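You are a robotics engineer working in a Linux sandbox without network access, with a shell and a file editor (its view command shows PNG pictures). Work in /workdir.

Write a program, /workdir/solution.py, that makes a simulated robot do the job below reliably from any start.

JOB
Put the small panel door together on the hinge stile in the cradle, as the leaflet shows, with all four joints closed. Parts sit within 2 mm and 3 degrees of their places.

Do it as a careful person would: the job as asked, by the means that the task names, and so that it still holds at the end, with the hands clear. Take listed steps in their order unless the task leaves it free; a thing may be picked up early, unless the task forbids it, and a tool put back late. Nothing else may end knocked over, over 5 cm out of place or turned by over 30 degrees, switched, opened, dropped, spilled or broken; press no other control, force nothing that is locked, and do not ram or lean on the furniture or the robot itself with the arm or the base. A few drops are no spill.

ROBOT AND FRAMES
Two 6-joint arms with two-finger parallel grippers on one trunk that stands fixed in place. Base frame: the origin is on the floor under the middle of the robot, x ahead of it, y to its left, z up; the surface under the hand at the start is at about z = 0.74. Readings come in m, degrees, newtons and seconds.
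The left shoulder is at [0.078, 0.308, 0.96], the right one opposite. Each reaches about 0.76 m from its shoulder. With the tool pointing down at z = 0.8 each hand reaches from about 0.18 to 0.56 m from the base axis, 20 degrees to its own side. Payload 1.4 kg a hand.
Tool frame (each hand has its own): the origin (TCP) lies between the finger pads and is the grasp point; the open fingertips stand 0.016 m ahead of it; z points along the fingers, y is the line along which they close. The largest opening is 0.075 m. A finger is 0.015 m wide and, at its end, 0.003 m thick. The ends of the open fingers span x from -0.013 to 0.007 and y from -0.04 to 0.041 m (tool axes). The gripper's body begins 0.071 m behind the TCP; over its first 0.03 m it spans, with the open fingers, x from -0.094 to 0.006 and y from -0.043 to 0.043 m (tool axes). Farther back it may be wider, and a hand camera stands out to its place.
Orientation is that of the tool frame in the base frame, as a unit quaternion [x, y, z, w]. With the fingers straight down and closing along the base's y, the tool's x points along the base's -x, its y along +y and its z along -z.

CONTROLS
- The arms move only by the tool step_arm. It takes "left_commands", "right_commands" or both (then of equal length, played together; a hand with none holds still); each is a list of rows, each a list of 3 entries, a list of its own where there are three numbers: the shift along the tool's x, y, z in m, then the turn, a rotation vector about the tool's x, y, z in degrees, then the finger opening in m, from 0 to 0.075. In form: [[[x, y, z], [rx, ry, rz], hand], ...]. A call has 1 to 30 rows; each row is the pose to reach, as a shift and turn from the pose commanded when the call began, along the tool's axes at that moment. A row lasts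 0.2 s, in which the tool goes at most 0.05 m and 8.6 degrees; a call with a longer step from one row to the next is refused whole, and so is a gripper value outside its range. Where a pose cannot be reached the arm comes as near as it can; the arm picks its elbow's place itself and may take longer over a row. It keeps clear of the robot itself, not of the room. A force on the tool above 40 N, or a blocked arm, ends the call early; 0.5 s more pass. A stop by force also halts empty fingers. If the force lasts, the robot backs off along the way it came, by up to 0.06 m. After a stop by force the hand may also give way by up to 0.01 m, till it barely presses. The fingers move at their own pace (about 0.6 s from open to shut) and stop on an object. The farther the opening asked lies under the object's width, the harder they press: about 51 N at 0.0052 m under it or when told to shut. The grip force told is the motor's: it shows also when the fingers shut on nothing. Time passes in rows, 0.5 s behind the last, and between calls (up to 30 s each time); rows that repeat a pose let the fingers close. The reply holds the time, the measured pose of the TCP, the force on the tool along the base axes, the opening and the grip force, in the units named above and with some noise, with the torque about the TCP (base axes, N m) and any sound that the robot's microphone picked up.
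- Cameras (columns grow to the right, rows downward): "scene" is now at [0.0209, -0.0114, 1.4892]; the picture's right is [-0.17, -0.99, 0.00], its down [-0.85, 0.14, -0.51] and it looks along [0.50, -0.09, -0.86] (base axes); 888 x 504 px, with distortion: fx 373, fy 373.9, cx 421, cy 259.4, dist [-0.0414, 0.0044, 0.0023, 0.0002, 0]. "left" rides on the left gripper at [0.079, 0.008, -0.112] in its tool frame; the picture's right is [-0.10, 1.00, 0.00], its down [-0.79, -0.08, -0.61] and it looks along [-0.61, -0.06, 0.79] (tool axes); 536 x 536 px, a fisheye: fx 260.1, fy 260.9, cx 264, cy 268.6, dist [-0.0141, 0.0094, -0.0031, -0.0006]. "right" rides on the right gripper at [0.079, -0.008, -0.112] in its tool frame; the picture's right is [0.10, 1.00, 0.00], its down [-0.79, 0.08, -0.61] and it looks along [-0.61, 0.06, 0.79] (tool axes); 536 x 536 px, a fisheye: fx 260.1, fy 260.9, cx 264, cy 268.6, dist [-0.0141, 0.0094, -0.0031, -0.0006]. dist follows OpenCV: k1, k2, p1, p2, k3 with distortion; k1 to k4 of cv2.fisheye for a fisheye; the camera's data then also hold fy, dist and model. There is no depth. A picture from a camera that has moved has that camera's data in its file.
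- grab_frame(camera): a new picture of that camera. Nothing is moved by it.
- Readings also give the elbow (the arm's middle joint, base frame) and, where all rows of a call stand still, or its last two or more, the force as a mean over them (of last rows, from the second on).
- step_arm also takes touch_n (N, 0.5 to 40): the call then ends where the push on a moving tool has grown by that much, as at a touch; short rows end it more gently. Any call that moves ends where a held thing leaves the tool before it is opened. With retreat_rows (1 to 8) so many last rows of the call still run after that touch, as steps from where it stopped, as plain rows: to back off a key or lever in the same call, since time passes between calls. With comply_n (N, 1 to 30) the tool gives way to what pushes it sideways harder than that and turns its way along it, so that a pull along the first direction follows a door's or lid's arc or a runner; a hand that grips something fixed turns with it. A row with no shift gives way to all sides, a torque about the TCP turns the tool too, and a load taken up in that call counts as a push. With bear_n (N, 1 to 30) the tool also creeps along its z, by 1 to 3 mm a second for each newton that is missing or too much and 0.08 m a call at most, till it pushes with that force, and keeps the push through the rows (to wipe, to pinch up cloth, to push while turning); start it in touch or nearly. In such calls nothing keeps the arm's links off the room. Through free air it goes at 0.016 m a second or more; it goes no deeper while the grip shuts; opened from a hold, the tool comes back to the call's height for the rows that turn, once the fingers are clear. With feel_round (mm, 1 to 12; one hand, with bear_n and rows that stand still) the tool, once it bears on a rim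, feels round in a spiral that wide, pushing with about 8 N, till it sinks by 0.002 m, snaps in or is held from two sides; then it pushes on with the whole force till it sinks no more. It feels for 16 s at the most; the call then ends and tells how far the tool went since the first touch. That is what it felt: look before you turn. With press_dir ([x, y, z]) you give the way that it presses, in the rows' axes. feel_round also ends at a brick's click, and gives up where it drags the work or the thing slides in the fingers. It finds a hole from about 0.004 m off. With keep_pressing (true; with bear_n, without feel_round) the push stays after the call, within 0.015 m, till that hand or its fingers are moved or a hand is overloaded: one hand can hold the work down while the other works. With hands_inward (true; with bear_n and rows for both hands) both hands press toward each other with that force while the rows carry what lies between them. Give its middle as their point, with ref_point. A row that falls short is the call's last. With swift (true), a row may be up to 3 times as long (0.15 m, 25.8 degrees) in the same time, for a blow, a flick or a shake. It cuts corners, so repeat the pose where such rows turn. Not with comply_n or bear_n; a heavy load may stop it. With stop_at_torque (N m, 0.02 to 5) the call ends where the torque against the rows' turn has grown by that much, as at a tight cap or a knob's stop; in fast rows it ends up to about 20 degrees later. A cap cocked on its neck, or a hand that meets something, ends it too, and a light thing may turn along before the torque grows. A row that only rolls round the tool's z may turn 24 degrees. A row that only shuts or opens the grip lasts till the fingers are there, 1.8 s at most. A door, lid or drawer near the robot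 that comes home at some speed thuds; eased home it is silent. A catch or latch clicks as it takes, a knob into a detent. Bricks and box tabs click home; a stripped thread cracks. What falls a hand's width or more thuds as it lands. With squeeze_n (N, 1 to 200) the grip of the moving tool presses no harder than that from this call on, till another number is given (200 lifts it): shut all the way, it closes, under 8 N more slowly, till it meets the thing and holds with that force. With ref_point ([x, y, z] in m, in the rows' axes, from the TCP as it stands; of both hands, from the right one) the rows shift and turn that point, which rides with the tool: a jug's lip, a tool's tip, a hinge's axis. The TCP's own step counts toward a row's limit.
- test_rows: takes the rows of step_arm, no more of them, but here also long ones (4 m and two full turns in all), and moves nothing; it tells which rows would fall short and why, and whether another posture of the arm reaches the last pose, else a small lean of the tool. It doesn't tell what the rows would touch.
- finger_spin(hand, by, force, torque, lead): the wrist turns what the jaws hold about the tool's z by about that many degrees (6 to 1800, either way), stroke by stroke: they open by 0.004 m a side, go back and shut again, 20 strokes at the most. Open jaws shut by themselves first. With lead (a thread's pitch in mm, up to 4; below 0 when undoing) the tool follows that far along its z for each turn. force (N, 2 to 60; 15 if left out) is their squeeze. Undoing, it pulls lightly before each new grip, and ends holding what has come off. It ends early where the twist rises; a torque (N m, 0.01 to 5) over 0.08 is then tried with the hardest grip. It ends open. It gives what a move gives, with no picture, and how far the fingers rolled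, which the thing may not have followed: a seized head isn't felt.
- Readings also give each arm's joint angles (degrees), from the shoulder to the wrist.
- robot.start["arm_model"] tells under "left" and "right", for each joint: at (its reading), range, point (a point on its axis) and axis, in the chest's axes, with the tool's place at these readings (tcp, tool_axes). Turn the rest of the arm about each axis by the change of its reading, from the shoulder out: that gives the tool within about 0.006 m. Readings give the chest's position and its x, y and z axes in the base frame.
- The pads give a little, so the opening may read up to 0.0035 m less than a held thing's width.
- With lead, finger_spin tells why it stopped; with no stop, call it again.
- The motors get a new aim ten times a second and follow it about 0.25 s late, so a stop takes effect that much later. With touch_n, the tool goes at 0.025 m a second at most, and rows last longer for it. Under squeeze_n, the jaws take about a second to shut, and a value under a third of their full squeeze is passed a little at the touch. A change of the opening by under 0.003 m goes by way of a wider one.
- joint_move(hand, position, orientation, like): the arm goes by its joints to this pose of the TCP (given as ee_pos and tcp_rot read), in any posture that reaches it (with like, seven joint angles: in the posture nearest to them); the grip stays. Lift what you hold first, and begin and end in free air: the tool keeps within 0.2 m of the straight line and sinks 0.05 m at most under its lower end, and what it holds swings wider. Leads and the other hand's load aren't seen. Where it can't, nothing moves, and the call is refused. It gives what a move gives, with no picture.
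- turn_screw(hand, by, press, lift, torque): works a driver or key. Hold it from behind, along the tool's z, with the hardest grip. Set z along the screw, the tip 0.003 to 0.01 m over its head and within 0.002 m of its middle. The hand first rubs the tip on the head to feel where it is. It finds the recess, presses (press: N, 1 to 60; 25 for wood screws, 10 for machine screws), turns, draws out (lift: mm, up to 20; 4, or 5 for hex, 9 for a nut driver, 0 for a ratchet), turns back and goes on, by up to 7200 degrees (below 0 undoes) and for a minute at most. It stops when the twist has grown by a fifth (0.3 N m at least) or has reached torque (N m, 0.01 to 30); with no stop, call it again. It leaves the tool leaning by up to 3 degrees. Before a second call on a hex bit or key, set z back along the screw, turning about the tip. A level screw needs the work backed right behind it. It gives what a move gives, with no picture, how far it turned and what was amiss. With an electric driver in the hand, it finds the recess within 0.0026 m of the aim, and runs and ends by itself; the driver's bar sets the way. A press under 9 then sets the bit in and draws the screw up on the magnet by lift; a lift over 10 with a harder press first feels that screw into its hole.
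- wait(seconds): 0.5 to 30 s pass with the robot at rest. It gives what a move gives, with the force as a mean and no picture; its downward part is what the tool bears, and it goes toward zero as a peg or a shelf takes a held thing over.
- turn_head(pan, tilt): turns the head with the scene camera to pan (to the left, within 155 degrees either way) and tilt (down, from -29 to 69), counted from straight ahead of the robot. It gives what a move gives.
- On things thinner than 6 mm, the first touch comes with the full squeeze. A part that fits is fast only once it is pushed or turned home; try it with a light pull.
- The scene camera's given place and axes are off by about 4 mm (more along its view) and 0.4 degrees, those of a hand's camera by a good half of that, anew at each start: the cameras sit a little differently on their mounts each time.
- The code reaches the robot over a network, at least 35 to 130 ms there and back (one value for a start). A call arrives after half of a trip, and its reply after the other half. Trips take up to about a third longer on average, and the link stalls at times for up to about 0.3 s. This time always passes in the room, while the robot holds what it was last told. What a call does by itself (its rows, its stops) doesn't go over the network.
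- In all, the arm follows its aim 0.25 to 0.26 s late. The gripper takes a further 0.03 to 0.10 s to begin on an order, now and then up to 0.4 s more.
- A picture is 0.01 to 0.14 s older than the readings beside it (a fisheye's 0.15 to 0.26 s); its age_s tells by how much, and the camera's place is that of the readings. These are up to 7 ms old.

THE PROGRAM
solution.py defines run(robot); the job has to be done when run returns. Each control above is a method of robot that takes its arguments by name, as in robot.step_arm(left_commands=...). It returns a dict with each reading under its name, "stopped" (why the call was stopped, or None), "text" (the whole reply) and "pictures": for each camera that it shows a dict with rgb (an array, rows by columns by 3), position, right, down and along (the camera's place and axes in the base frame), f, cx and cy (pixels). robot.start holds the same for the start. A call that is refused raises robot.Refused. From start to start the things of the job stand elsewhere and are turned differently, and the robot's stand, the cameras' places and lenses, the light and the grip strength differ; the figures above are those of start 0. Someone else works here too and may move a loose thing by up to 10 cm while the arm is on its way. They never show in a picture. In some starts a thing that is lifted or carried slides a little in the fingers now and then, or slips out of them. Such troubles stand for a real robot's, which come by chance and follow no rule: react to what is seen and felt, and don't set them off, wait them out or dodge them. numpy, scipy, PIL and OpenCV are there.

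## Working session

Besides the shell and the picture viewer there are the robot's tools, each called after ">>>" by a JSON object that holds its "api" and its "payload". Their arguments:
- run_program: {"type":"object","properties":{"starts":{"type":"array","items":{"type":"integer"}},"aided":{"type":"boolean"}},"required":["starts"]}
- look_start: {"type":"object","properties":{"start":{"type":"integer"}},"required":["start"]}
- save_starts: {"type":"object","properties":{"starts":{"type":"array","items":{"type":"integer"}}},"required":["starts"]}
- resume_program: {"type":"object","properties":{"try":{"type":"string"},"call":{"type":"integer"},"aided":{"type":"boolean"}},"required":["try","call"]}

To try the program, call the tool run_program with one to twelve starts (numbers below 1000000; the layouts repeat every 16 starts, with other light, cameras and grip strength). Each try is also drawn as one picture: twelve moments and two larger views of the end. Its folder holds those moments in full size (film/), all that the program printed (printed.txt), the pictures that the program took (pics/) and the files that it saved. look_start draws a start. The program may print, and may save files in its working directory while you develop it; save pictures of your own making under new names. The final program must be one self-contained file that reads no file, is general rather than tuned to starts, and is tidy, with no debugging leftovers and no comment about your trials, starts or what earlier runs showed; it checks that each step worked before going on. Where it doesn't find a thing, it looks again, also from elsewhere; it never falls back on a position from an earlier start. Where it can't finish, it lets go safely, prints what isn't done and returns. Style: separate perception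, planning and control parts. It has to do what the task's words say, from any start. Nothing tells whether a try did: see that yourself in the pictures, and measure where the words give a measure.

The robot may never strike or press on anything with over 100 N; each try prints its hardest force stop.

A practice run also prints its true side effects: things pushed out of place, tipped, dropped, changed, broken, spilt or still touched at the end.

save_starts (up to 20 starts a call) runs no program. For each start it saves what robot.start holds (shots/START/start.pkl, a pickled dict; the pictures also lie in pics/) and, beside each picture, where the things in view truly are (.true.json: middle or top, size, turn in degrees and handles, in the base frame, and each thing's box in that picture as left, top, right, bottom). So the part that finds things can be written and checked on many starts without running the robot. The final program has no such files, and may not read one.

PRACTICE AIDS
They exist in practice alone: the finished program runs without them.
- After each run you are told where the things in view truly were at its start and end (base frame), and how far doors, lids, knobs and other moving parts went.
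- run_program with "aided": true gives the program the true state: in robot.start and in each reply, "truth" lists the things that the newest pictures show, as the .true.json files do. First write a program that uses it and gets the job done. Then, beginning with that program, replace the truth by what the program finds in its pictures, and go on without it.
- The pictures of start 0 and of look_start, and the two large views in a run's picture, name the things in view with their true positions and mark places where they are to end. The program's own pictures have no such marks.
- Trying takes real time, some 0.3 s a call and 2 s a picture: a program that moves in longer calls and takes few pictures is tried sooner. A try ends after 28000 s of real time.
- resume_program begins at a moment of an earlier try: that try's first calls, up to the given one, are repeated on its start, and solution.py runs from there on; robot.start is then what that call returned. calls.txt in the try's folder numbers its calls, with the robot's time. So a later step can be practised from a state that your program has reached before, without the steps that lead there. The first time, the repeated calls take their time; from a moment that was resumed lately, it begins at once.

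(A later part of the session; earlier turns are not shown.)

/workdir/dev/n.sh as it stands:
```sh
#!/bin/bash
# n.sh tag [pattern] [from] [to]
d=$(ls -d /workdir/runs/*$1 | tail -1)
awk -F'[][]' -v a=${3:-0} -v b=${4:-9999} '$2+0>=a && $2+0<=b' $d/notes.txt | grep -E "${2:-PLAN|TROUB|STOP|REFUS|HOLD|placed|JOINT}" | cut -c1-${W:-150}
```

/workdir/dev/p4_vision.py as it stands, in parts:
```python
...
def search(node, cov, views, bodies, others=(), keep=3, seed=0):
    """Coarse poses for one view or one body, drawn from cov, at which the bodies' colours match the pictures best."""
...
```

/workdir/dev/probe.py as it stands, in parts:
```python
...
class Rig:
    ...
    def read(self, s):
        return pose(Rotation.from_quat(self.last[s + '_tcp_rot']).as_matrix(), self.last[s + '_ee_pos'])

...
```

```bash
cd /workdir/dev; cat > fits.py <<'E'
import sys,glob,re,numpy as np
for d in sorted(sum((glob.glob('/workdir/runs/'+p) for p in sys.argv[1:]),[])):
    try: L=open(d+'/notes.txt').read().split('\n')
    except: continue
    cur=None;out=[];name='?'
    for l in L:
        m=re.search(r'(PLAN|HOLDING) (\w+)',l)
        if m: name=m.group(2)[0]
        if 'watcher' in l or ('feet' in l and cur is None):
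            if cur is None: cur=dict(n=name,j='',e=[],w=re.findall(r'\[([^\]]*)\]',l)[1] if 'watcher' in l else None)
        if cur is None: continue
        if 'station' in l: cur['j']+='|'
        if 'jiggled' in l: cur['j']+=l.split('jiggled ')[1][0]
        if 'AGAIN' in l: cur['j']+='A'
        m=re.search(r'feet.*est-true \[([^\]]*)\]',l)
        if m: cur['e'].append([float(x) for x in m.group(1).split()])
        if 'placed' in l or 'TROUBLE' in l:
            if cur['w'] and cur['e']:
                out.append(f"{cur['n']}{cur['j'][:34]}{'!' if 'TROUBLE' in l else ''} e{np.median(cur['e'],0).round(1).tolist()}")
            cur=None
    print(d[-11:],'  '.join(out))
E
python fits.py '017*' '019*' '023*'; cat p6z_sight.py
```

```text
017_start56 r||| e[-1.0, -0.3, 2.0]  r|0|0|0 e[-1.6, 0.7, 1.1]  p||01|0||0|0|0 e[0.4, 0.6, -0.6]  s|0|||0| e[0.6, 0.4, 0.0]
017_start57 r|0|| e[-1.3, -0.1, 1.6]  r||| e[-1.4, 0.4, 0.8]  p|||||01|0 e[0.4, -0.1, 0.4]  s|0|012|0|0|01 e[0.2, 1.0, 0.4]
017_start58 r||| e[0.8, 0.9, 2.0]  r||| e[1.0, 1.0, -0.3]  p|||||||0 e[-1.4, 1.4, 0.2]  s||||| e[0.4, 1.5, 0.2]
017_start59 r|0|0|0 e[0.4, 0.6, -0.4]  r|0||0 e[-1.1, 1.1, 1.2]  p||||||0 e[-0.3, 1.6, 1.4]  s||||| e[-0.6, 1.3, 0.2]
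017_start60 r|01|0| e[-0.5, 1.5, 1.4]  r|0|0|0 e[-0.4, 1.5, 1.4]  p|0|||||0 e[-0.2, 2.6, 0.8]  s|0|0|||0 e[-0.3, 2.0, 1.6]
017_start62 r||| e[0.0, -0.2, 1.7]  r|0||0 e[1.0, 1.5, 0.8]  p|012||01234567 e[4.7, -13.2, -3.3]  p||0||0||| e[0.5, 2.0, 0.5]  s|0|0|0|| e[1.4, 2.5, 0.1]
017_start63 
019_start63 r|||0 e[0.4, 2.3, 1.7]  r||| e[-0.4, 0.4, 2.0]  p|0||0||0|0| e[0.0, 1.6, 0.4]  s||||| e[-0.4, 1.8, 0.5]
019_start64 r|01|0|0 e[-1.8, -1.5, 1.7]  r|0|012| e[-1.6, 1.8, 1.8]  p||||||| e[-0.6, -0.6, -0.1]
019_start65 r|0|| e[-0.2, 0.3, 1.2]  r|0|| e[-0.1, -1.3, 1.8]  p||0|||| e[0.9, 0.7, 0.2]  s||012||| e[1.2, 1.5, -0.2]
019_start67 r|0||0 e[-1.4, -0.2, 1.6]  r||012|0 e[0.8, 0.0, 0.5]  p|||||| e[0.1, -0.2, 0.4]  s|||||0 e[0.0, 0.3, 0.6]
019_start68 r||| e[-2.0, -2.0, 1.9]  r|0|0|0 e[-0.9, 0.6, 1.6]  p|||0|012345678! e[-1.5, 0.1, 1.2]  p|||||0|0 e[-0.9, 0.7, 1.4]  s||||| e[1.0, 1.2, 0.7]
019_start70 r|0|| e[-1.3, 1.0, 2.2]  r||0123|0 e[-1.3, 1.0, 1.5]  p||0|01|0|0|0 e[0.3, 0.0, 0.0]  s|01|0123|01|| e[0.6, 0.8, 0.4]
019_start71 r||| e[-1.5, 0.2, 1.9]  r|0|| e[-1.3, 0.6, 1.6]  p|||||| e[-0.8, 1.6, 2.8]  s||||| e[-0.2, 1.0, -0.2]
019_start72 r|0|| e[-1.0, -1.8, 1.9]  r|0|0|0 e[-1.2, -0.5, 1.6]  p|012|| e[3.0, -0.2, 1.7]
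019_start74 r|||0 e[-0.6, 1.4, 1.7]  r||| e[1.1, 0.8, -0.3]  p|0|0|||0|0|0 e[-0.8, -0.1, -0.2]  s||||0|0 e[0.0, 0.5, 0.4]
023_start75 r|0|0|0 e[1.0, 0.7, 0.1]  r||| e[-0.3, 0.5, 1.0]  p|0|0|0||| e[0.5, 1.0, 1.4]  s|0|||| e[2.0, 1.9, 0.6]
023_start76 r|0|0| e[-1.8, -1.6, 1.5]  r||0|0 e[-0.6, 2.0, 1.4]  p|||0|0|0| e[-1.1, 1.6, 1.5]  s|||||0 e[-0.7, 2.3, 1.5]
023_start77 r|0|0|0 e[0.0, 0.9, 1.4]  r||| e[0.2, -1.1, 1.7]  p||||||| e[0.9, 0.9, -0.4]  s||||| e[1.3, 1.3, 0.6]
023_start78 r||| e[-0.7, 1.1, 1.2]  r|0|| e[0.0, 0.3, 0.5]  p|||||||01 e[0.0, 0.6, 0.2]  s|||||0 e[-0.1, 0.9, 0.7]
023_start79 r||| e[0.8, 1.2, 1.4]  r||| e[0.8, -0.3, 1.6]  p|0|0||0||| e[0.1, 1.6, -0.2]  s|0||0|| e[0.6, 2.8, 0.7]
023_start80 r|0|| e[-1.0, 0.1, 2.0]  r|0|| e[-1.1, 0.4, 1.8]  p|||||0|| e[0.8, 1.6, -0.0]  s|||0|| e[0.6, 1.8, 0.2]
023_start86 r|||0 e[-0.5, 1.4, 1.9]  r||| e[-0.8, 0.7, 1.5]  p|||||| e[-0.8, 0.6, 0.0]  s|01234|01|0|01| e[0.4, 2.0, -0.3]
023_start88 r|0|0|0 e[0.1, -0.7, 1.7]  r||| e[-0.4, 0.1, 1.0]  p|||0|0||0|0 e[0.6, 1.5, 0.6]  s||012345|012345A||012345A||012345A! e[1.5, 2.0, 0.9]  s||012A|0|012345A||! e[1.1, 1.5, 1.1]  s|012345A|0123! e[0.7, 1.4, 0.4]  s|01|012345A|0|012345A! e[0.6, 1.6, 0.8]  s|0|012345A||012345A||01234|0123A! e[0.5, 1.8, 0.8]
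class Sight:
    """Keeps the poses of the things on the bench, of the hands and of what they hold up to date."""

    def __init__(self, robot, arms):
        self.robot, self.arms = robot, arms
        self.bodies, self.bench, self.scene, self.tints, self.stocked = [], None, None, {}, False

    def named(self, name):
        return next((body for body in self.bodies if body.name == name), None)

    def besides(self, *excluded):
        return [body for body in self.bodies if body not in excluded]

    def take(self, camera):
        """A new view in which the arms are masked."""
        view = View(self.robot.grab_frame(camera=camera)['pictures'][camera], self.tints.get(camera))
        self.tints[camera], view.arm = view.tint, self.arms.get(camera)
        if view.arm:
            view.q = joints(camera, view.read @ inv(camera_mount(camera)))
            view.T = view.arm.calibration.camera(view.q)
            view.cover([view.image_of(apply(inv(camera_mount(camera)), wire(piece))) for piece in hand_outline(view.arm.width)], 3)
        return view

    def mask_arms(self, view):
        shell = Rotation.random(40, random_state=0).apply(EX)
        for arm in self.arms.values():
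            if arm is not view.arm:
                centres, radii = (np.concatenate(v) for v in zip(arm.links(), (apply(arm.tool, CAMERA_BALLS[:, :3]), CAMERA_BALLS[:, 3])))
                pieces = [apply(arm.tool, wire(piece)) for piece in hand_outline(arm.width)] + list(centres[:, None] + radii[:, None, None] * shell)
                ahead = [(piece - view.T[:3, 3]) @ view.T[:3, 2] > 0.01 for piece in pieces]
                view.cover([view.project(piece[keep]) for piece, keep in zip(pieces, ahead) if keep.sum() > 3], 4)
        return view

    def loads(self):
        return [arm.held for arm in self.arms.values() if arm.load]

    def overview(self):
        """A new view from the head, set in line with what is known."""
        self.scene = self.mask_arms(self.take('scene'))
        if self.bench is None:
            self.bench = Bench(self.scene)
        Fit([self.scene], self._landmarks()).loosen(self.scene, spread(4, 0.4)).solve()
        return self.scene

    def discover(self, name, views, near=None):
        """Searches the views for a thing. If it is there, that replaces what was known of it."""
        old, filled = self.named(name), name == 'panel rest' and not self.stocked
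        known = self.besides(old) + self.loads()
        body = find(name, FULL_REST if filled else THINGS[name], views, known, self.bench, near)
        note('discover', name, body and (np.round(body.dbg, 2).tolist(), body.T[:3, 3] / MM, body.T[2, :3] * 10))  #D
        if body is None:
            return None
        body.shape = LEAFLET_STAND if name == 'leaflet' else THINGS[name]
        if name == 'cradle':
            body.T = frame([*body.T[:2, 3], STANCES[CRADLE][0][2, 3]], UP, body.T[:3, 1] * np.sign(body.T[0, 1]))
        self.bodies = self.besides(old) + [body]
        if filled:
            self.stocked = True
            self.bodies += [Body(part, THINGS[part], body.T @ pose(None, SLOTS[THINGS[part]]), spread([4, 2, 0.5], [1.5, 0.3, 1], body.T))
                            for part in ('panel', 'stile')]
        return body

    def missing(self):
        return [name for name in THINGS if not self.named(name) and name not in [load.name for load in self.loads()]]

    def take_stock(self, views):
        """Drops what is no longer where it was, and searches the views for all that is missing."""
        shares = {body: agreement(views[0], body, self.bodies + self.loads()) for body in self._landmarks(self.named('cradle'))}
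        note('stock', ' '.join(f'{b.name}:{s:.2f}' for b, s in shares.items()))  #D
        doubted = [body for body, share in shares.items() if share < 0.7]
        self.bodies = self.besides(*doubted)
        for name in THINGS:
            if name in self.missing() and (self.stocked or name not in ('panel', 'stile')):
                self.discover(name, views)
        self.bodies += [body for body in doubted if shares[body] > 0.45 and not self.named(body.name)]

    def confirms(self, body, fit):
        """Whether the pictures of a fit show the body where it is thought to be."""
        support, count = fit.support(body)
        share = min(agreement(view, body, fit.all) for view in fit.views)
        note('  confirms', body.name, round(support, 2), count, round(share, 2))  #D
        return share > (0.6 if support > 0.5 else 0.75) and (support > (0.1 if body.shape is PANEL else 0.25) or count < 12)

    def _landmarks(self, *excluded):
        return [body for body in self.besides(*excluded) if body.shape is not LEAFLET_STAND]

    def _follow_slip(self, arm, body, views, others):
        """Sets a held body where the views show it, in case it has slid or pivoted between the pads."""
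        axes, expected = np.kron(np.eye(2), arm.tool[:3, :3]), body.T
        lever, cov = axes @ np.block([[np.eye(3), -skew(arm.load.T[:3, 3])], [np.zeros((3, 3)), np.eye(3)]]), axes @ body.cov @ axes.T
        near = Fit(views, [body], others).loosen(body, cov).solve((3, 1.5))
        trials = [(near.worth() + 5, body.T, cov)]
        for slide, pivot in ((9, 2), (5, 15)) * (near.weakest(body) < 0.5):
            body.T, wide = expected, cov + lever @ spread([slide, 1, slide], [1, pivot, 1]) @ lever.T
            trials.append((align(body, wide, views, [body], others), body.T, wide))
        _, body.T, body.cov = max(trials, key=lambda trial: trial[0])

    def look(self, arms, unsure=()):
        """Takes a picture with each of the arms' cameras and fits everything in them. Returns the fit."""
        views, priors = [self.take(arm.side) for arm in arms], {}
        for view in views:
            calibration = view.arm.calibration
            local = calibration.local
            priors[view] = calibration.doubt(view.q), inv(local) @ view.T
            self.mask_arms(view)
            align(view, priors[view][0], [view], self._landmarks(*unsure), [*unsure, *self.loads()], priors[view][1])
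        held = {view: view.arm.load.at(view.T @ inv(view.arm.calibration.mount) @ view.arm.load.T) for view in views if view.arm.load}
        things = self._landmarks() + list(held.values())
        others = [body for body in self.bodies if body not in things] + [arm.held for arm in self.arms.values() if arm.load and arm not in arms]
        before = {body: body.T for body in things}
        for body in unsure:
            align(body, body.cov, views, [body], [b for b in things + others if b is not body])
        for view, body in held.items():
            self._follow_slip(view.arm, body, views, [b for b in things + others if b is not body])
        fit = Fit(views, things, others)
        for view in views:
            fit.loosen(view, *priors[view])
        for body in self._landmarks(self.named('cradle')):
            fit.loosen(body, *(body.anchor if body.anchor and body not in unsure else (body.cov, before[body])))
        for view, body in held.items():
            fit.loosen(body, body.cov, inv(view.arm.calibration.mount) @ view.arm.load.T, view)
        fit.solve((2, 1.2, 0.8))
        for body in self._landmarks(self.named('cradle')):
            if fit.support(body)[0] > 0.3:
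                body.cov = fit.covariance(body) + spread(0.7, 0.3)
            else:
                body.T = before[body]
        for view in views:
            view.arm.calibration.learn(view.q, view.T, fit.covariance(view))
        for view, body in held.items():
            view.arm.load.T = view.arm.calibration.mount @ inv(view.T) @ body.T
            view.arm.load.cov = spread(1.2, 0.8)
            view.arm.load.doubtful = not self.confirms(body, fit) or fit.weakest(body) < 0.15
        for body, kept in [(body, body) for body in self.bodies] + [(body, view.arm.load) for view, body in held.items()]:
            if body.shape is RAIL and fit.support(body)[0] > 0.4:
                kept.groove = np.clip(kept.groove + sum(groove_evidence(view, body, fit.all) for view in views), -6, 6)
        dump_faces(self, fit)  #D
        note('look', [a.side[0] for a in arms], [f'{difference(v.T, priors[v][1]) / ([MM] * 3 + [DEG] * 3)}' for v in views], ' '.join(f'{b.name[:1] + b.name[-1]}:{fit.support(b)[0]:.2f}/{fit.support(b)[1]}' for b in things if fit.support(b)[1]))  #D
        snap(fit)  #D
        return fit
```

```bash
cd /workdir/dev; for s in 75 76 77 86; do W=220 ./n.sh 023_start$s "JOINTS" | tail -1; done; cat p6_survey.py
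```

```text
[326] JOINTS [0.9 0.9] (np.float64(0.47278037755117813), np.int64(188)) est-true [0.5 0.2 1.4] tilt 180
[437] JOINTS [1. 1.] (np.float64(0.5717592506873157), np.int64(189)) est-true [0.5 0.7 1.5] tilt 180
[269] JOINTS [1.  0.4] (np.float64(0.5458777435501354), np.int64(257)) est-true [0.8 0.6 1.2] tilt 180
[342] JOINTS [0.7 1. ] (np.float64(0.4595952052694975), np.int64(153)) est-true [1.  0.4 1.4] tilt 180
# ======================================================================================================
# Perception: finding things on the bench
# ======================================================================================================

class Bench:
    """The outline of the green bench top, whose front edge is the only one that a hand may reach round."""

    BORDER, UNDERCUT = 0.028, 0.08

    def __init__(self, view):
        green = ndimage.binary_opening((view.table * view.free > 0.5) & (view.light > -1.1), iterations=3)
        labels, count = ndimage.label(green)
        if not count:
            raise Trouble('the bench is not in view')
        areas = np.bincount(labels.ravel())[1:]
        pixels = np.argwhere(np.isin(labels, 1 + np.flatnonzero(areas > 0.06 * areas.max())))[::3, ::-1]
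        points = view.on_plane(pixels, TABLE_Z)
        corners = cv2.convexHull(points[np.hypot(points[:, 0], points[:, 1]) < 1.3, :2].astype(np.float32))[:, 0]
        sides = np.roll(corners, -1, 0) - corners
        self.inward = directions(sides[:, ::-1] * [-1, 1])
        self.levels, self.front = (corners * self.inward).sum(1), np.argmin(sides[:, 1])

    def inside(self, points):
        """How far inside the rim each of the points lies."""
        return (points[..., :2] @ self.inward.T - self.levels).min(-1)

    def overhang(self, points):
        return self.levels[self.front] - points[..., :2] @ self.inward[self.front]

    def distance(self, points):
        out, high = self.overhang(points) - self.BORDER, points[..., 2] - TABLE_Z
        return np.where(out > 0, np.minimum(np.hypot(out, np.maximum(high, 0)), high + self.UNDERCUT), high)


class Clues:
    """For each pixel and material of a view, how much it speaks for or against a thing not yet known."""

    def __init__(self, view, known, bench):
        self.view = view
        claimed = np.zeros(view.maps.shape, np.float32)
        for body in known:
            outlines = [view.project(apply(body.T, wire(corners))) for corners in body.shape.corners]
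            for material, pixels in zip(body.shape.materials, outlines):
                claimed[..., material] = np.maximum(claimed[..., material], view.paint([pixels], 1))
            if body.shape is LEAFLET_STAND:
                claimed[..., WOOD] = np.maximum(claimed[..., WOOD], 0.6 * view.paint(outlines))
        grid = np.stack(np.meshgrid(*[np.arange(1, n, 3) for n in view.size]), -1)
        over_bench = bench.inside(view.on_plane(grid, TABLE_Z)).reshape(grid.shape[:2]) > 0.003
        over_bench = cv2.resize(over_bench.astype(np.float32), tuple(view.size), interpolation=cv2.INTER_NEAREST)
        against = (1 - view.maps) * ((0.4 + 1.1 * view.table) * (1 - claimed.max(-1)))[..., None]
        self.gain = ((view.maps * (1 - claimed) * over_bench[..., None] - against) * view.free[..., None]).astype(np.float32)

    def rate(self, shape, poses):
        """Share of the shape's skin that would account for unexplained pixels, for each of a stack of poses."""
        seen = inv(self.view.T) @ poses
        points, eyes = place(seen, shape.skin).astype(np.float32), np.linalg.inv(seen)[:, :3, 3]
        facing = (eyes @ shape.skin_normal.T - (shape.skin * shape.skin_normal).sum(1)) / np.sqrt((points ** 2).sum(-1))
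        gain = sample(self.gain, self.view.image_of(points))[:, np.arange(len(shape.skin)), shape.skin_material]
        return 3 * (gain * np.maximum(facing, 0)).mean(1)


def overlap(shape, poses, bodies):
    """How deep the shape would stick in the bench or the bodies, for each of a stack of poses."""
    points = place(poses, np.vstack([shape.skin[:120], *shape.corners]))
    depth = (TABLE_Z - points[..., 2]).max(1)
    for body in bodies:
        depth = np.maximum(depth, -body.distance(points).min(1))
    return np.maximum(depth, 0)


def lies_under(part, bodies):
    """Whether lifting the part would take another one along."""
    lifted = np.array([shifted(part.T, height * UP) for height in (0.015, 0.03)])
    return overlap(part.shape, lifted, [body for body in bodies if body.shape in (RAIL, PANEL, STILE)]).max() > 2 * MM


def spun(poses, yaw, shift):
    """Each of a stack of poses turned about the vertical through its origin, and shifted."""
    moved = poses.copy()
    moved[:, :3, :3] = Rotation.from_rotvec(np.outer(yaw, UP)).as_matrix() @ poses[:, :3, :3]
    moved[:, :3, 3] += shift
    return moved


def rough_poses(clues, shape, known, near=None, keep=8):
    """Resting poses at which a shape would account for most of what the views leave unexplained."""
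    first, count = clues[0], 1500 * (2 + len(STANCES[shape]))
    seeds = np.argwhere(first.gain[..., np.unique(shape.materials)].max(-1) > 0.3)[:, ::-1]
    if near is not None and len(seeds):
        seeds = seeds[np.linalg.norm(first.view.on_plane(seeds, near[0][2]) - near[0], axis=1) < near[1]]
    if not len(seeds):
        return []
    kinds = RANDOM.integers(len(STANCES[shape]), size=count)
    poses = np.array(STANCES[shape])[kinds]
    spots = first.view.on_plane(RANDOM.choice(seeds, count), poses[:, 2, 3])
    poses = spun(poses, RANDOM.uniform(0, 2 * np.pi, count), spots * [1, 1, 0])
    aside = np.einsum('kij,kj->ki', poses[:, :3, :3], RANDOM.choice(shape.skin, count)) * [0.8, 0.8, 0]
    poses[::3, :3, 3] += aside[::3]

    def rate(stack):
        return np.concatenate([np.mean([c.rate(shape, stack[i:i + 1000]) for c in clues], 0) for i in range(0, len(stack), 1000)])

    def distinct(poses, scores, kinds, limit):
        chosen, ends = [], place(poses, np.diag(shape.bounds[1]))
        for i in np.argsort(-scores)[:600]:
            middle, axes = poses[chosen, :3, 3] - poses[i, :3, 3], ends[chosen] - ends[i]
            if not ((kinds[chosen] == kinds[i]) & (np.linalg.norm(middle, axis=1) < 0.012) & (np.linalg.norm(axes, axis=2).max(1, initial=0) < 0.03)).any():
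                chosen.append(i)
        return chosen[:limit]

    chosen = distinct(poses, rate(poses), kinds, 60)
    poses, kinds = poses[chosen], kinds[chosen]
    for scale in (1, 1, 0.5, 0.5, 0.25, 0.12):
        steps = RANDOM.normal(size=(len(poses), 16, 3)) * scale * (np.arange(16) > 0)[:, None]
        trials = spun(np.repeat(poses, 16, 0), 8 * DEG * steps[..., 2].ravel(), (steps * [0.008, 0.008, 0]).reshape(-1, 3))
        scores = rate(trials).reshape(-1, 16)
        poses, scores = trials.reshape(-1, 16, 4, 4)[np.arange(len(poses)), scores.argmax(1)], scores.max(1)
    scores -= 15 * np.maximum(overlap(shape, poses, known) - 3 * MM, 0)
    return list(poses[distinct(poses, scores, kinds, keep)])


def lies_square(T, shape):
    return np.abs(T[2, :3]).max() > 0.998 and abs((shape.corners @ T[2, :3]).min() + T[2, 3] - TABLE_Z) < 2 * MM


def find(name, shape, views, known, bench, near=None, least=0.6):
    """The body of that shape which best accounts for what the known ones leave unexplained, or None."""
    clues, best = [Clues(view, known, bench) for view in views], (least, None)
    for T in rough_poses(clues, shape, known, near):
        body, square = Body(name, shape, T), lies_square(T, shape) or shape is LEAFLET
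        fit = Fit(views, [body], known).loosen(body, spread([5, 5, 0.5], [0.5, 0.5, 4]) if square else spread([8, 8, 6], [8, 8, 5])).solve()
        body.cov = fit.covariance(body) + (spread([2, 2, 0.3], [0.3, 0.3, 0.5]) if square else spread(3, 3))
        share = np.mean([c.rate(shape, body.T[None])[0] for c in clues])
        score = share + fit.support()[0] + 0.08 * square - 15 * max(overlap(shape, body.T[None], known)[0] - 3 * MM, 0)
        body.dbg = (share, *fit.support(), score)  #D
        body.doubtful = score < 1.5 or not square
        if score > best[0]:
            best = score, body
    return best[1]


def agreement(view, body, bodies):
    """The share of a body's visible skin that has its colour in the view; 1 where too little of it is visible."""
    shape = body.shape
    points = apply(body.T, shape.skin + 0.3 * MM * shape.skin_normal)
    facing = (directions(view.T[:3, 3] - points) * (shape.skin_normal @ body.T[:3, :3].T)).sum(1)
    pixels = view.project(points)
    seen = (facing > 0.25) & (sample(view.free, pixels) > 0.99) & view.unhidden(points, bodies)
    if seen.sum() < 8:
        return 1.0
    colours = sample(view.maps, pixels[seen])
    colours[:, WHITE] = 1 - sample(view.table, pixels[seen])
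    colours += sample(view.blank, pixels[seen])[:, None]
    return float(np.minimum(2 * colours[np.arange(seen.sum()), shape.skin_material[seen]], 1).mean())


def groove_evidence(view, rail, bodies):
    """How much a view speaks for the groove being in the rail's +x face rather than in its -x face."""
    total, across, eye = 0.0, np.linspace(-7, 7, 15) * MM, apply(inv(rail.T), view.T[:3, 3])
    for s in (1, -1):
        points = apply(rail.T, [[(s * 22.6 * MM, y, z) for y in across] for z in np.linspace(-46, 46, 16) * MM])
        pixels = view.project(points)
        seen = (view.unhidden(points.reshape(-1, 3), bodies).reshape(points.shape[:2]) & (sample(view.free, pixels) > 0.99)).all(1)
        span = np.abs((pixels[:, -1] - pixels[:, 0]) @ (directions(pixels[-1, 7] - pixels[0, 7] + 1e-6)[::-1] * [1, -1]))
        seen &= span > 4
        if seen.sum() > 3:
            profile = np.median(np.log(sample(view.colour, pixels[seen])[..., 0] + 5), 0)
            lips = np.interp(np.arange(15), [1.5, 12.5], [profile[1:3].mean(), profile[12:14].mean()])
            stripe, frontal = np.abs(lips - profile)[4:11].max(), abs(eye[1]) < abs(eye[0]) - 0.0225
            total += s * seen.mean() * min(span[seen].mean() / 12, 1) ** 2 * np.clip((stripe - 0.18) / 0.08, -1 if frontal else -0.25, 2)
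    return total
```

```bash
cd /workdir/dev; mkdir -p bak/c9; cp p[0-9]*.py bak/c9/; grep -n "groove" p*.py d_*.py | grep -v "^p6_survey" | cut -c1-170; cat ed.py; sed -n 250,459p p7z_steps.py
```

```text
p2_parts.py:146:    A seated part is anchored to its place. Of a rail, groove is the evidence that its +x face is the grooved one.
p2_parts.py:152:        self.groove, self.doubtful, self.anchor = 0.0, False, None
p2_parts.py:156:        moved.groove = self.groove
p2_parts.py:159:    def face_groove(self):
p2_parts.py:160:        """Turns a rail's frame round if the groove was seen on its other side."""
p2_parts.py:161:        if self.groove < 0:
p2_parts.py:162:            self.T, self.groove, self.anchor = self.T @ pose(rot(UP * np.pi)), -self.groove, None
p6z_sight.py:136:                kept.groove = np.clip(kept.groove + sum(groove_evidence(view, body, fit.all) for view in views), -6, 6)
p8z_hands.py:251:        if seat.snug and arm.load.groove < -1:
p8z_hands.py:252:            raise Trouble(f'the groove of the {part.name} faces the wrong way')
p8z_hands.py:263:        part.groove = arm.load.groove
p9_job.py:59:    def find_groove(self, rail):
p9_job.py:60:        """Looks at a rail's narrow faces until it is clear which is grooved. Returns whether it lies as it was thought to."""
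p9_job.py:63:            if normal[2] > -0.5 and abs(rail.groove) < self.SURE:
p9_job.py:72:        """Looks closely at a loose part until its stance and, for a rail, its grooved side are clear."""
p9_job.py:73:        if part.doubtful or (part.shape is RAIL and not self.find_groove(part)):
p9_job.py:76:                self.find_groove(part)
p9_job.py:77:        part.face_groove()
p9_job.py:78:        if part.shape is RAIL: note('groove', part.name, round(part.groove, 1), 'true', true_groove(self, part))  #D
p9_job.py:144:            part.face_groove()
d_show.py:62:def true_groove(job,b):
d_show.py:82:        g=(b.groove>3 or b not in sight.bodies) or true_groove(JOB,b)
def sub(f,a,b):
    s=open(f).read();assert s.count(a)==1,(f,a[:60],s.count(a));open(f,'w').write(s.replace(a,b))
def cut(f,a,b,new):
    """replace from a up to (not incl.) b; b None = to the end"""
    s=open(f).read();assert s.count(a)==1,(f,a,s.count(a));i=s.index(a);j=len(s) if b is None else s.index(b,i+1);open(f,'w').write(s[:i]+new+s[j:])
            spots = RANDOM.uniform([0.28, -0.5, 0], [0.64, 0.55, 0], (count, 3))
            poses = spun(np.array(stances)[RANDOM.integers(len(stances), size=count)], RANDOM.uniform(0, 2 * np.pi, count), spots)
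            inside = self.bench.inside(place(poses, shape.corners[0])).min(1)
            places += list(poses[np.minimum(self.room(poses), inside) > 0.025][:300])
        for rest in self.bodies:
            if rest.shape is PANEL_REST and shape is not RAIL:
                places += [rest.T @ pose(rot(UP * turn), SLOTS[shape] + along * EX) for turn in (0, np.pi) for along in (0, -0.03, 0.03)]
        return np.array(places).reshape(-1, 4, 4)

    def room(self, poses):
        """The gap between the part at each of the poses and the other things."""
        centres, radii = part_balls(self.part.shape)
        points = place(poses, centres).astype(np.float32)
        return (np.min([body.distance(points) for body in self.bodies], 0) - radii).min(1)

    def worth(self, places):
        """How good each of a stack of poses, all in the part's present stance, is for going on from."""
        grips, tools = self.grips, self.part.T @ self.grips.poses
        if self.part.shape is PANEL:
            merit = np.where(self.possible & (np.abs(grips.poses[:, 0, 3]) > 0.075), grips.firmness, -np.inf)
        else:
            merit = np.where((np.abs(tools[:, 2, 1]) < 0.5) & over_bench(self.bench, tools), grips.firmness, -np.inf)
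        chosen = grips.shortlist(np.where(grips.shallow, merit, -np.inf), 3)
        taking = np.max([self._ease(side, places, chosen, self.rise, True)[0].max(1, initial=-np.inf) for side in self.calibrations], 0)
        return taking - 2 if self.flat else np.maximum(self._onward(places), taking - 2)

    def _direct(self, takes):
        best = NO_PLAN
        for side, (merit, opening) in takes.items():
            total = merit + self.fits[side][0]
            i = total.argmax()
            if total[i] > best.merit:
                best = Plan(total[i], [self._take(side, i, opening[i]), self.fits[side][1][i]])
        return best

    def _relay(self, takes, dead_end):
        """Puts the part down where it can be taken with a better grip; dead_end is the merit of a place where it can't."""
        places, best = self._resting_places(), NO_PLAN
        onward = np.maximum(self._onward(places), dead_end - 10 * np.linalg.norm(places[:, :2, 3] - [0.4, 0.2], axis=1))
        for side, (merit, opening) in takes.items():
            chosen = self.grips.shortlist(merit + self.grips.firmness)
            if len(chosen) and len(places):
                lay, release = self._ease(side, places, chosen)
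                total = (merit + self.grips.firmness)[chosen] + lay + onward[:, None] - self.DETOUR
                k, j = np.unravel_index(total.argmax(), total.shape)
                if total[k, j] > best.merit:
                    best = Plan(total[k, j], [self._take(side, chosen[j], opening[chosen[j]]),
                                              ('fit', side, Seat.at_rest(self.part.shape, places[k]), places[k], 0, release[k, j])])
        return best

    def _hand_over(self, takes, giver, taker):
        """Passes the part through the air to the other hand, which fits it."""
        grips, (merit, opening), count = self.grips, takes[giver], 1200
        first, second = grips.shortlist(merit + grips.firmness, 2), grips.shortlist(self.fits[taker][0], 2)
        if not len(first) or not len(second):
            return NO_PLAN
        centres, radii = hand_balls(0.05)
        room = np.array([gaps(place(grips.poses[second], centres), radii, apply(grips.poses[i], centres), radii) for i in first])
        pairs = np.where(room > 22 * MM, 30 * np.minimum(room - 0.04, 0), -np.inf) + (merit + grips.firmness)[first, None] + self.fits[taker][0][second]
        rows, columns = np.unravel_index(np.argsort(-pairs, axis=None)[:min(np.isfinite(pairs).sum(), 300)], pairs.shape)
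        if not len(rows):
            return NO_PLAN
        picks = RANDOM.integers(len(rows), size=20 * count)
        first, second, merits = first[rows[picks]], second[columns[picks]], pairs[rows[picks], columns[picks]] - self.DETOUR
        places = np.tile(np.eye(4), (len(picks), 1, 1))
        places[:, :3, :3] = Rotation.random(len(picks), random_state=RANDOM).as_matrix()
        places[:, :3, 3] = RANDOM.uniform([0.06, -0.12, 0.9], [0.17, 0.12, 1.1], (len(picks), 3)) + self.bench.overhang(0 * UP) * EX
        both = [(self.calibrations[side], places @ grips.poses[chosen], grips.widths[chosen]) for side, chosen in ((giver, first), (taker, second))]
        usable = np.flatnonzero(np.min([c.room(tools) for c, tools, _ in both], 0) > 8)[:count]
        usable = usable[self.room(places[usable]) > 0.04]
        merits = merits[usable] + sum(ease(c, self.bench, self.bodies, tools[usable], widths[usable], 0.01)[0] for c, tools, widths in both)
        for k, total in sorted(zip(usable, merits), key=lambda item: -item[1])[:60]:
            (centres, radii), (other, other_radii) = (Space(c, None, [], 0.05).balls(c.joints(tools[k:k + 1])) for c, tools, _ in both)
            if gaps(centres, radii, other[0], other_radii)[0] > 22 * MM:
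                i, j = first[k], second[k]
                return Plan(total, [self._take(giver, i, opening[i]), ('hand_over', giver, places[k], self._grip(j, grips.widths[j] + 0.028)),
                                    self.fits[taker][1][j]])
        return NO_PLAN

    def put_down(self):
        """Any way to leave the part that is in a hand."""
        return self._relay({side: self._takes(side) for side in self.calibrations}, -20).steps[1:]

    def plan(self):
        takes = {side: self._takes(side) for side in self.calibrations}
        plans = [self._direct(takes)]
        if self.rise and plans[0].merit < -2:
            plans.append(self._relay(takes, -5))
        if self.rise and max(plan.merit for plan in plans) < -3:
            plans += [self._hand_over(takes, *sides) for sides in itertools.permutations(self.calibrations)]
        best = max(plans, key=lambda plan: plan.merit)
        if self.holder is None and self.rise and (max(merit.max() for merit, _ in takes.values()) < -0.8 or not best.steps):
            best = Slider(self).improve(best)
        return Plan(best.merit, best.steps[self.holder is not None:])


class Slider:
    """Plans how to slide a lying part under the fingertips to where it can be taken, on a grid of shifts and turns."""

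    STEP, COST = np.array([0.015, 0.015, 15 * DEG]), np.array([2.5, 2.5, 0.25])
    TILTS = (0, -20, -32, -39, -43)  # Tilted farther, the fingers touch with their smooth backs instead of their pads.

    def __init__(self, planner):
        self.planner, self.part = planner, planner.part
        self.size = np.array([37, 57, 15 if self.part.shape is RAIL else 1])  # The longer parts don't turn under two fingertips.
        self.moves = (np.indices(self.size).reshape(3, -1).T - self.size // 2) * self.STEP
        self.places, self.here = self._moved(self.moves), len(self.moves) // 2
        self.least_room = min(planner.room(self.part.T[None])[0] - MM, 6 * MM)

    def _moved(self, moves):
        return spun(np.tile(self.part.T, (len(moves), 1, 1)), moves[:, 2], moves * [1, 1, 0])

    def _space(self, side, width):
        return Space(self.planner.calibrations[side], self.planner.bench, self.planner.bodies, width)

    def _top(self, offset):
        """The point of the part's upper face at a level offset from its middle."""
        column = self.part.T[:3, 3] + offset + np.outer(np.arange(0.06, -0.06, -0.5 * MM), UP)
        return column[np.argmax(self.part.distance(column) < 0)]

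    def _passable(self):
        """The places at which the part lies free and safe on the bench, and a fingertip can get at it."""
        planner, half = self.planner, self.part.shape.blocks[0, 1]
        cells = np.flatnonzero(planner.bench.inside(self.places[:, :3, 3]) > (0.008 if self.part.shape is PANEL else 0.045))
        cells = cells[planner.room(self.places[cells]) > self.least_room]
        passable, top = np.arange(len(self.places)) == self.here, self._top(0 * UP)[2]
        for along, tilt, side in itertools.product((0, 0.6, -0.6), (-43, -30, -10), SIDES):
            cells = cells[~passable[cells]]
            spots = place(self.places[cells], along * np.diag(half)[[half.argmax()]])[:, 0] * [1, 1, 0]
            headings = np.arctan2(spots[:, 1] - 0.3 * SIDES[side], spots[:, 0] - 0.06)
            tools = spun(np.tile(np.eye(4), (len(cells), 1, 1)), headings, spots) @ touching((top + 2 * MM) * UP, EY, 0, tilt)
            _, room, gap = self._space(side, 0).rate(tools)
            passable[cells] = (room > 1) & (gap > 5 * MM)
        return passable

    def _spread(self, values, passable):
        """For each place, the best of the values less the cost of sliding to where it holds."""
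        costs = np.linalg.norm(np.moveaxis(np.indices((3, 3, 3)) - 1, 0, -1) * self.STEP * self.COST, axis=-1)
        values = np.maximum(values, -99).reshape(self.size)
        for _ in range(70):
            values = np.where(passable.reshape(self.size), ndimage.grey_dilation(values, structure=-costs, mode='nearest'), -99)
        return values.ravel()

    def _values(self):
        """For each place, the merit of having the part there: to take it, or to slide it on."""
        passable = self._passable()
        cost = -self._spread(np.where(np.arange(len(passable)) == self.here, 0.0, -99), passable)
        cells = np.flatnonzero(cost < 50)
        if self.part.shape is PANEL:
            cells = cells[self.planner.bench.overhang(self.places[cells, :3, 3]) > -0.04]
        cells = cells[np.argsort(RANDOM.exponential(size=len(cells)) * np.exp(4 * cost[cells]))[:400]]
        worth = np.full(len(passable), -np.inf)
        worth[[*cells, self.here]] = self.planner.worth(self.places[[*cells, self.here]])
        return worth, self._spread(worth, passable)

    def _fingertips(self, side, width):
        """Tool poses, in the part's frame, that put the tips of the open or shut fingers on its top, and how far off its middle."""
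        T, half = self.part.T, self.part.shape.blocks[0, 1]
        axis, outward = unit(T[:3, half.argmax()] * [1, 1, 0]), unit((T[:3, 3] - [0.06, 0.3 * SIDES[side], 0]) * [1, 1, 0])
        across = np.cross(axis, UP) * np.sign(np.cross(axis, UP) @ outward + 1e-9)
        breadth, length = np.abs(across @ T[:3, :3]) @ half, 0.8 * half.max() - 0.47 * width
        spots = [along * length * axis - near * max(breadth - 0.014, 0) * across for along in (0, -1, 1) for near in (0, 0.7, 1.15)]
        skews = (0,) if breadth < 0.02 else (0, -20, 20) if breadth < 0.04 else range(-75, 76, 30)
        turns = ([(np.cross(UP, across), skew, roll) for skew in skews for roll in (0, 180)] if width else
                 [(np.cross(UP, outward), 0, roll) for roll in (0, -45, 45, -75, 75, -105, 105)])
        choices = [(spot, turn, tilt) for spot, turn, tilt in itertools.product(map(self._top, spots), turns, self.TILTS)
                   if abs(turn[2]) in (0, 45, 180) or tilt >= -20]
        tools = np.array([touching(spot, rot(UP * skew * DEG) @ y, roll, tilt) for spot, (y, skew, roll), tilt in choices])
        off_middle = np.array([np.linalg.norm((choice[0] - T[:3, 3])[:2]) for choice in choices]) / half.max()
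        _, room, gap = self._space(side, width).rate(np.concatenate([tools, raised(tools, 0.02)]))
        usable = ((room > 1) & (gap > 5 * MM)).reshape(2, -1).all(0)
        return inv(T) @ tools[usable], off_middle[usable]

    def _drag(self, side, width, values):
        """The best single slide; the part can be turned only under two fingertips apart."""
        planner, (hands, off_middle) = self.planner, self._fingertips(side, width)
        near = np.linalg.norm(self.moves[:, :2], axis=1) < (0.2 if width else 0.14)
        values = np.where(near & ((width > 0) | (self.moves[:, 2] == 0)), values, -np.inf)
        cells = np.argsort(-values)[:np.isfinite(values).sum()]
        reached = planner.calibrations[side].room(self.places[cells[:2500], None] @ hands).max(1, initial=0) > 1
        cells = cells[:2500][reached]
        if not len(cells):
            return NO_PLAN
        trails = np.stack([self._moved(s * self.moves[cells]) for s in np.linspace(0, 1, 9)], 1)
        free = np.flatnonzero(planner.room(trails.reshape(-1, 4, 4)).reshape(len(cells), -1).min(1) > self.least_room)[:250]
        cells, tools = cells[free], trails[free][:, None] @ hands[:, None]
        room = planner.calibrations[side].room(np.concatenate([tools, raised(tools[:, :, -1:], 0.02)], 2)).min(-1)
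        supported = planner.bench.inside(tools[:, :, -1, :3, 3]) > 0.3 * width
        comfort = np.where((room > 1) & supported, np.sqrt(np.clip(room / 12, 0, 1)) - 1 - (0.5 if width else 1) * off_middle, -np.inf)
        comfort -= 2.5 * planner.distrust(side, self.part.T @ hands)
        choice = np.argsort(-comfort - RANDOM.uniform(0, 0.3, comfort.shape), axis=1)[:, :8]
        tools, comfort = tools[np.arange(len(cells))[:, None], choice], np.take_along_axis(comfort, choice, 1)
        comfort[self._space(side, width).rate(tools.reshape(-1, 4, 4))[2].reshape(tools.shape[:3]).min(-1, initial=1) < 5 * MM] = -np.inf
        if not np.isfinite(comfort).any():
            return NO_PLAN
        total = values[cells, None] + 0.4 * comfort - planner.DETOUR * (1 if width else 1.3)
        k, j = np.unravel_index(total.argmax(), total.shape)
        return Plan(total[k, j], [('drag', side, tools[k, j], width)])

    def improve(self, plan):
        """A slide, if that leads to something better than the plan."""
        if self.part.corners[:, 2].max() > TABLE_Z + 0.075:
            return plan
        worth, prospects = self._values()
        toppling = 1 + 5 * (np.abs(self.part.T[2, 0]) > 0.8 and self.part.shape is RAIL)
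        costs = np.linalg.norm(self.moves * self.COST, axis=1)
        values = np.maximum(worth - toppling * costs, prospects - self.planner.DETOUR - 0.3 * costs)
        values[(prospects < prospects[self.here] + 0.03) | (prospects < -50)] = -np.inf
        drag = max((self._drag(side, width, values) for side in SIDES for width in (0.055, 0)), key=lambda option: option.merit)
        return drag if drag.merit > max(plan.merit, worth[self.here] if plan.steps else -np.inf) else plan
```

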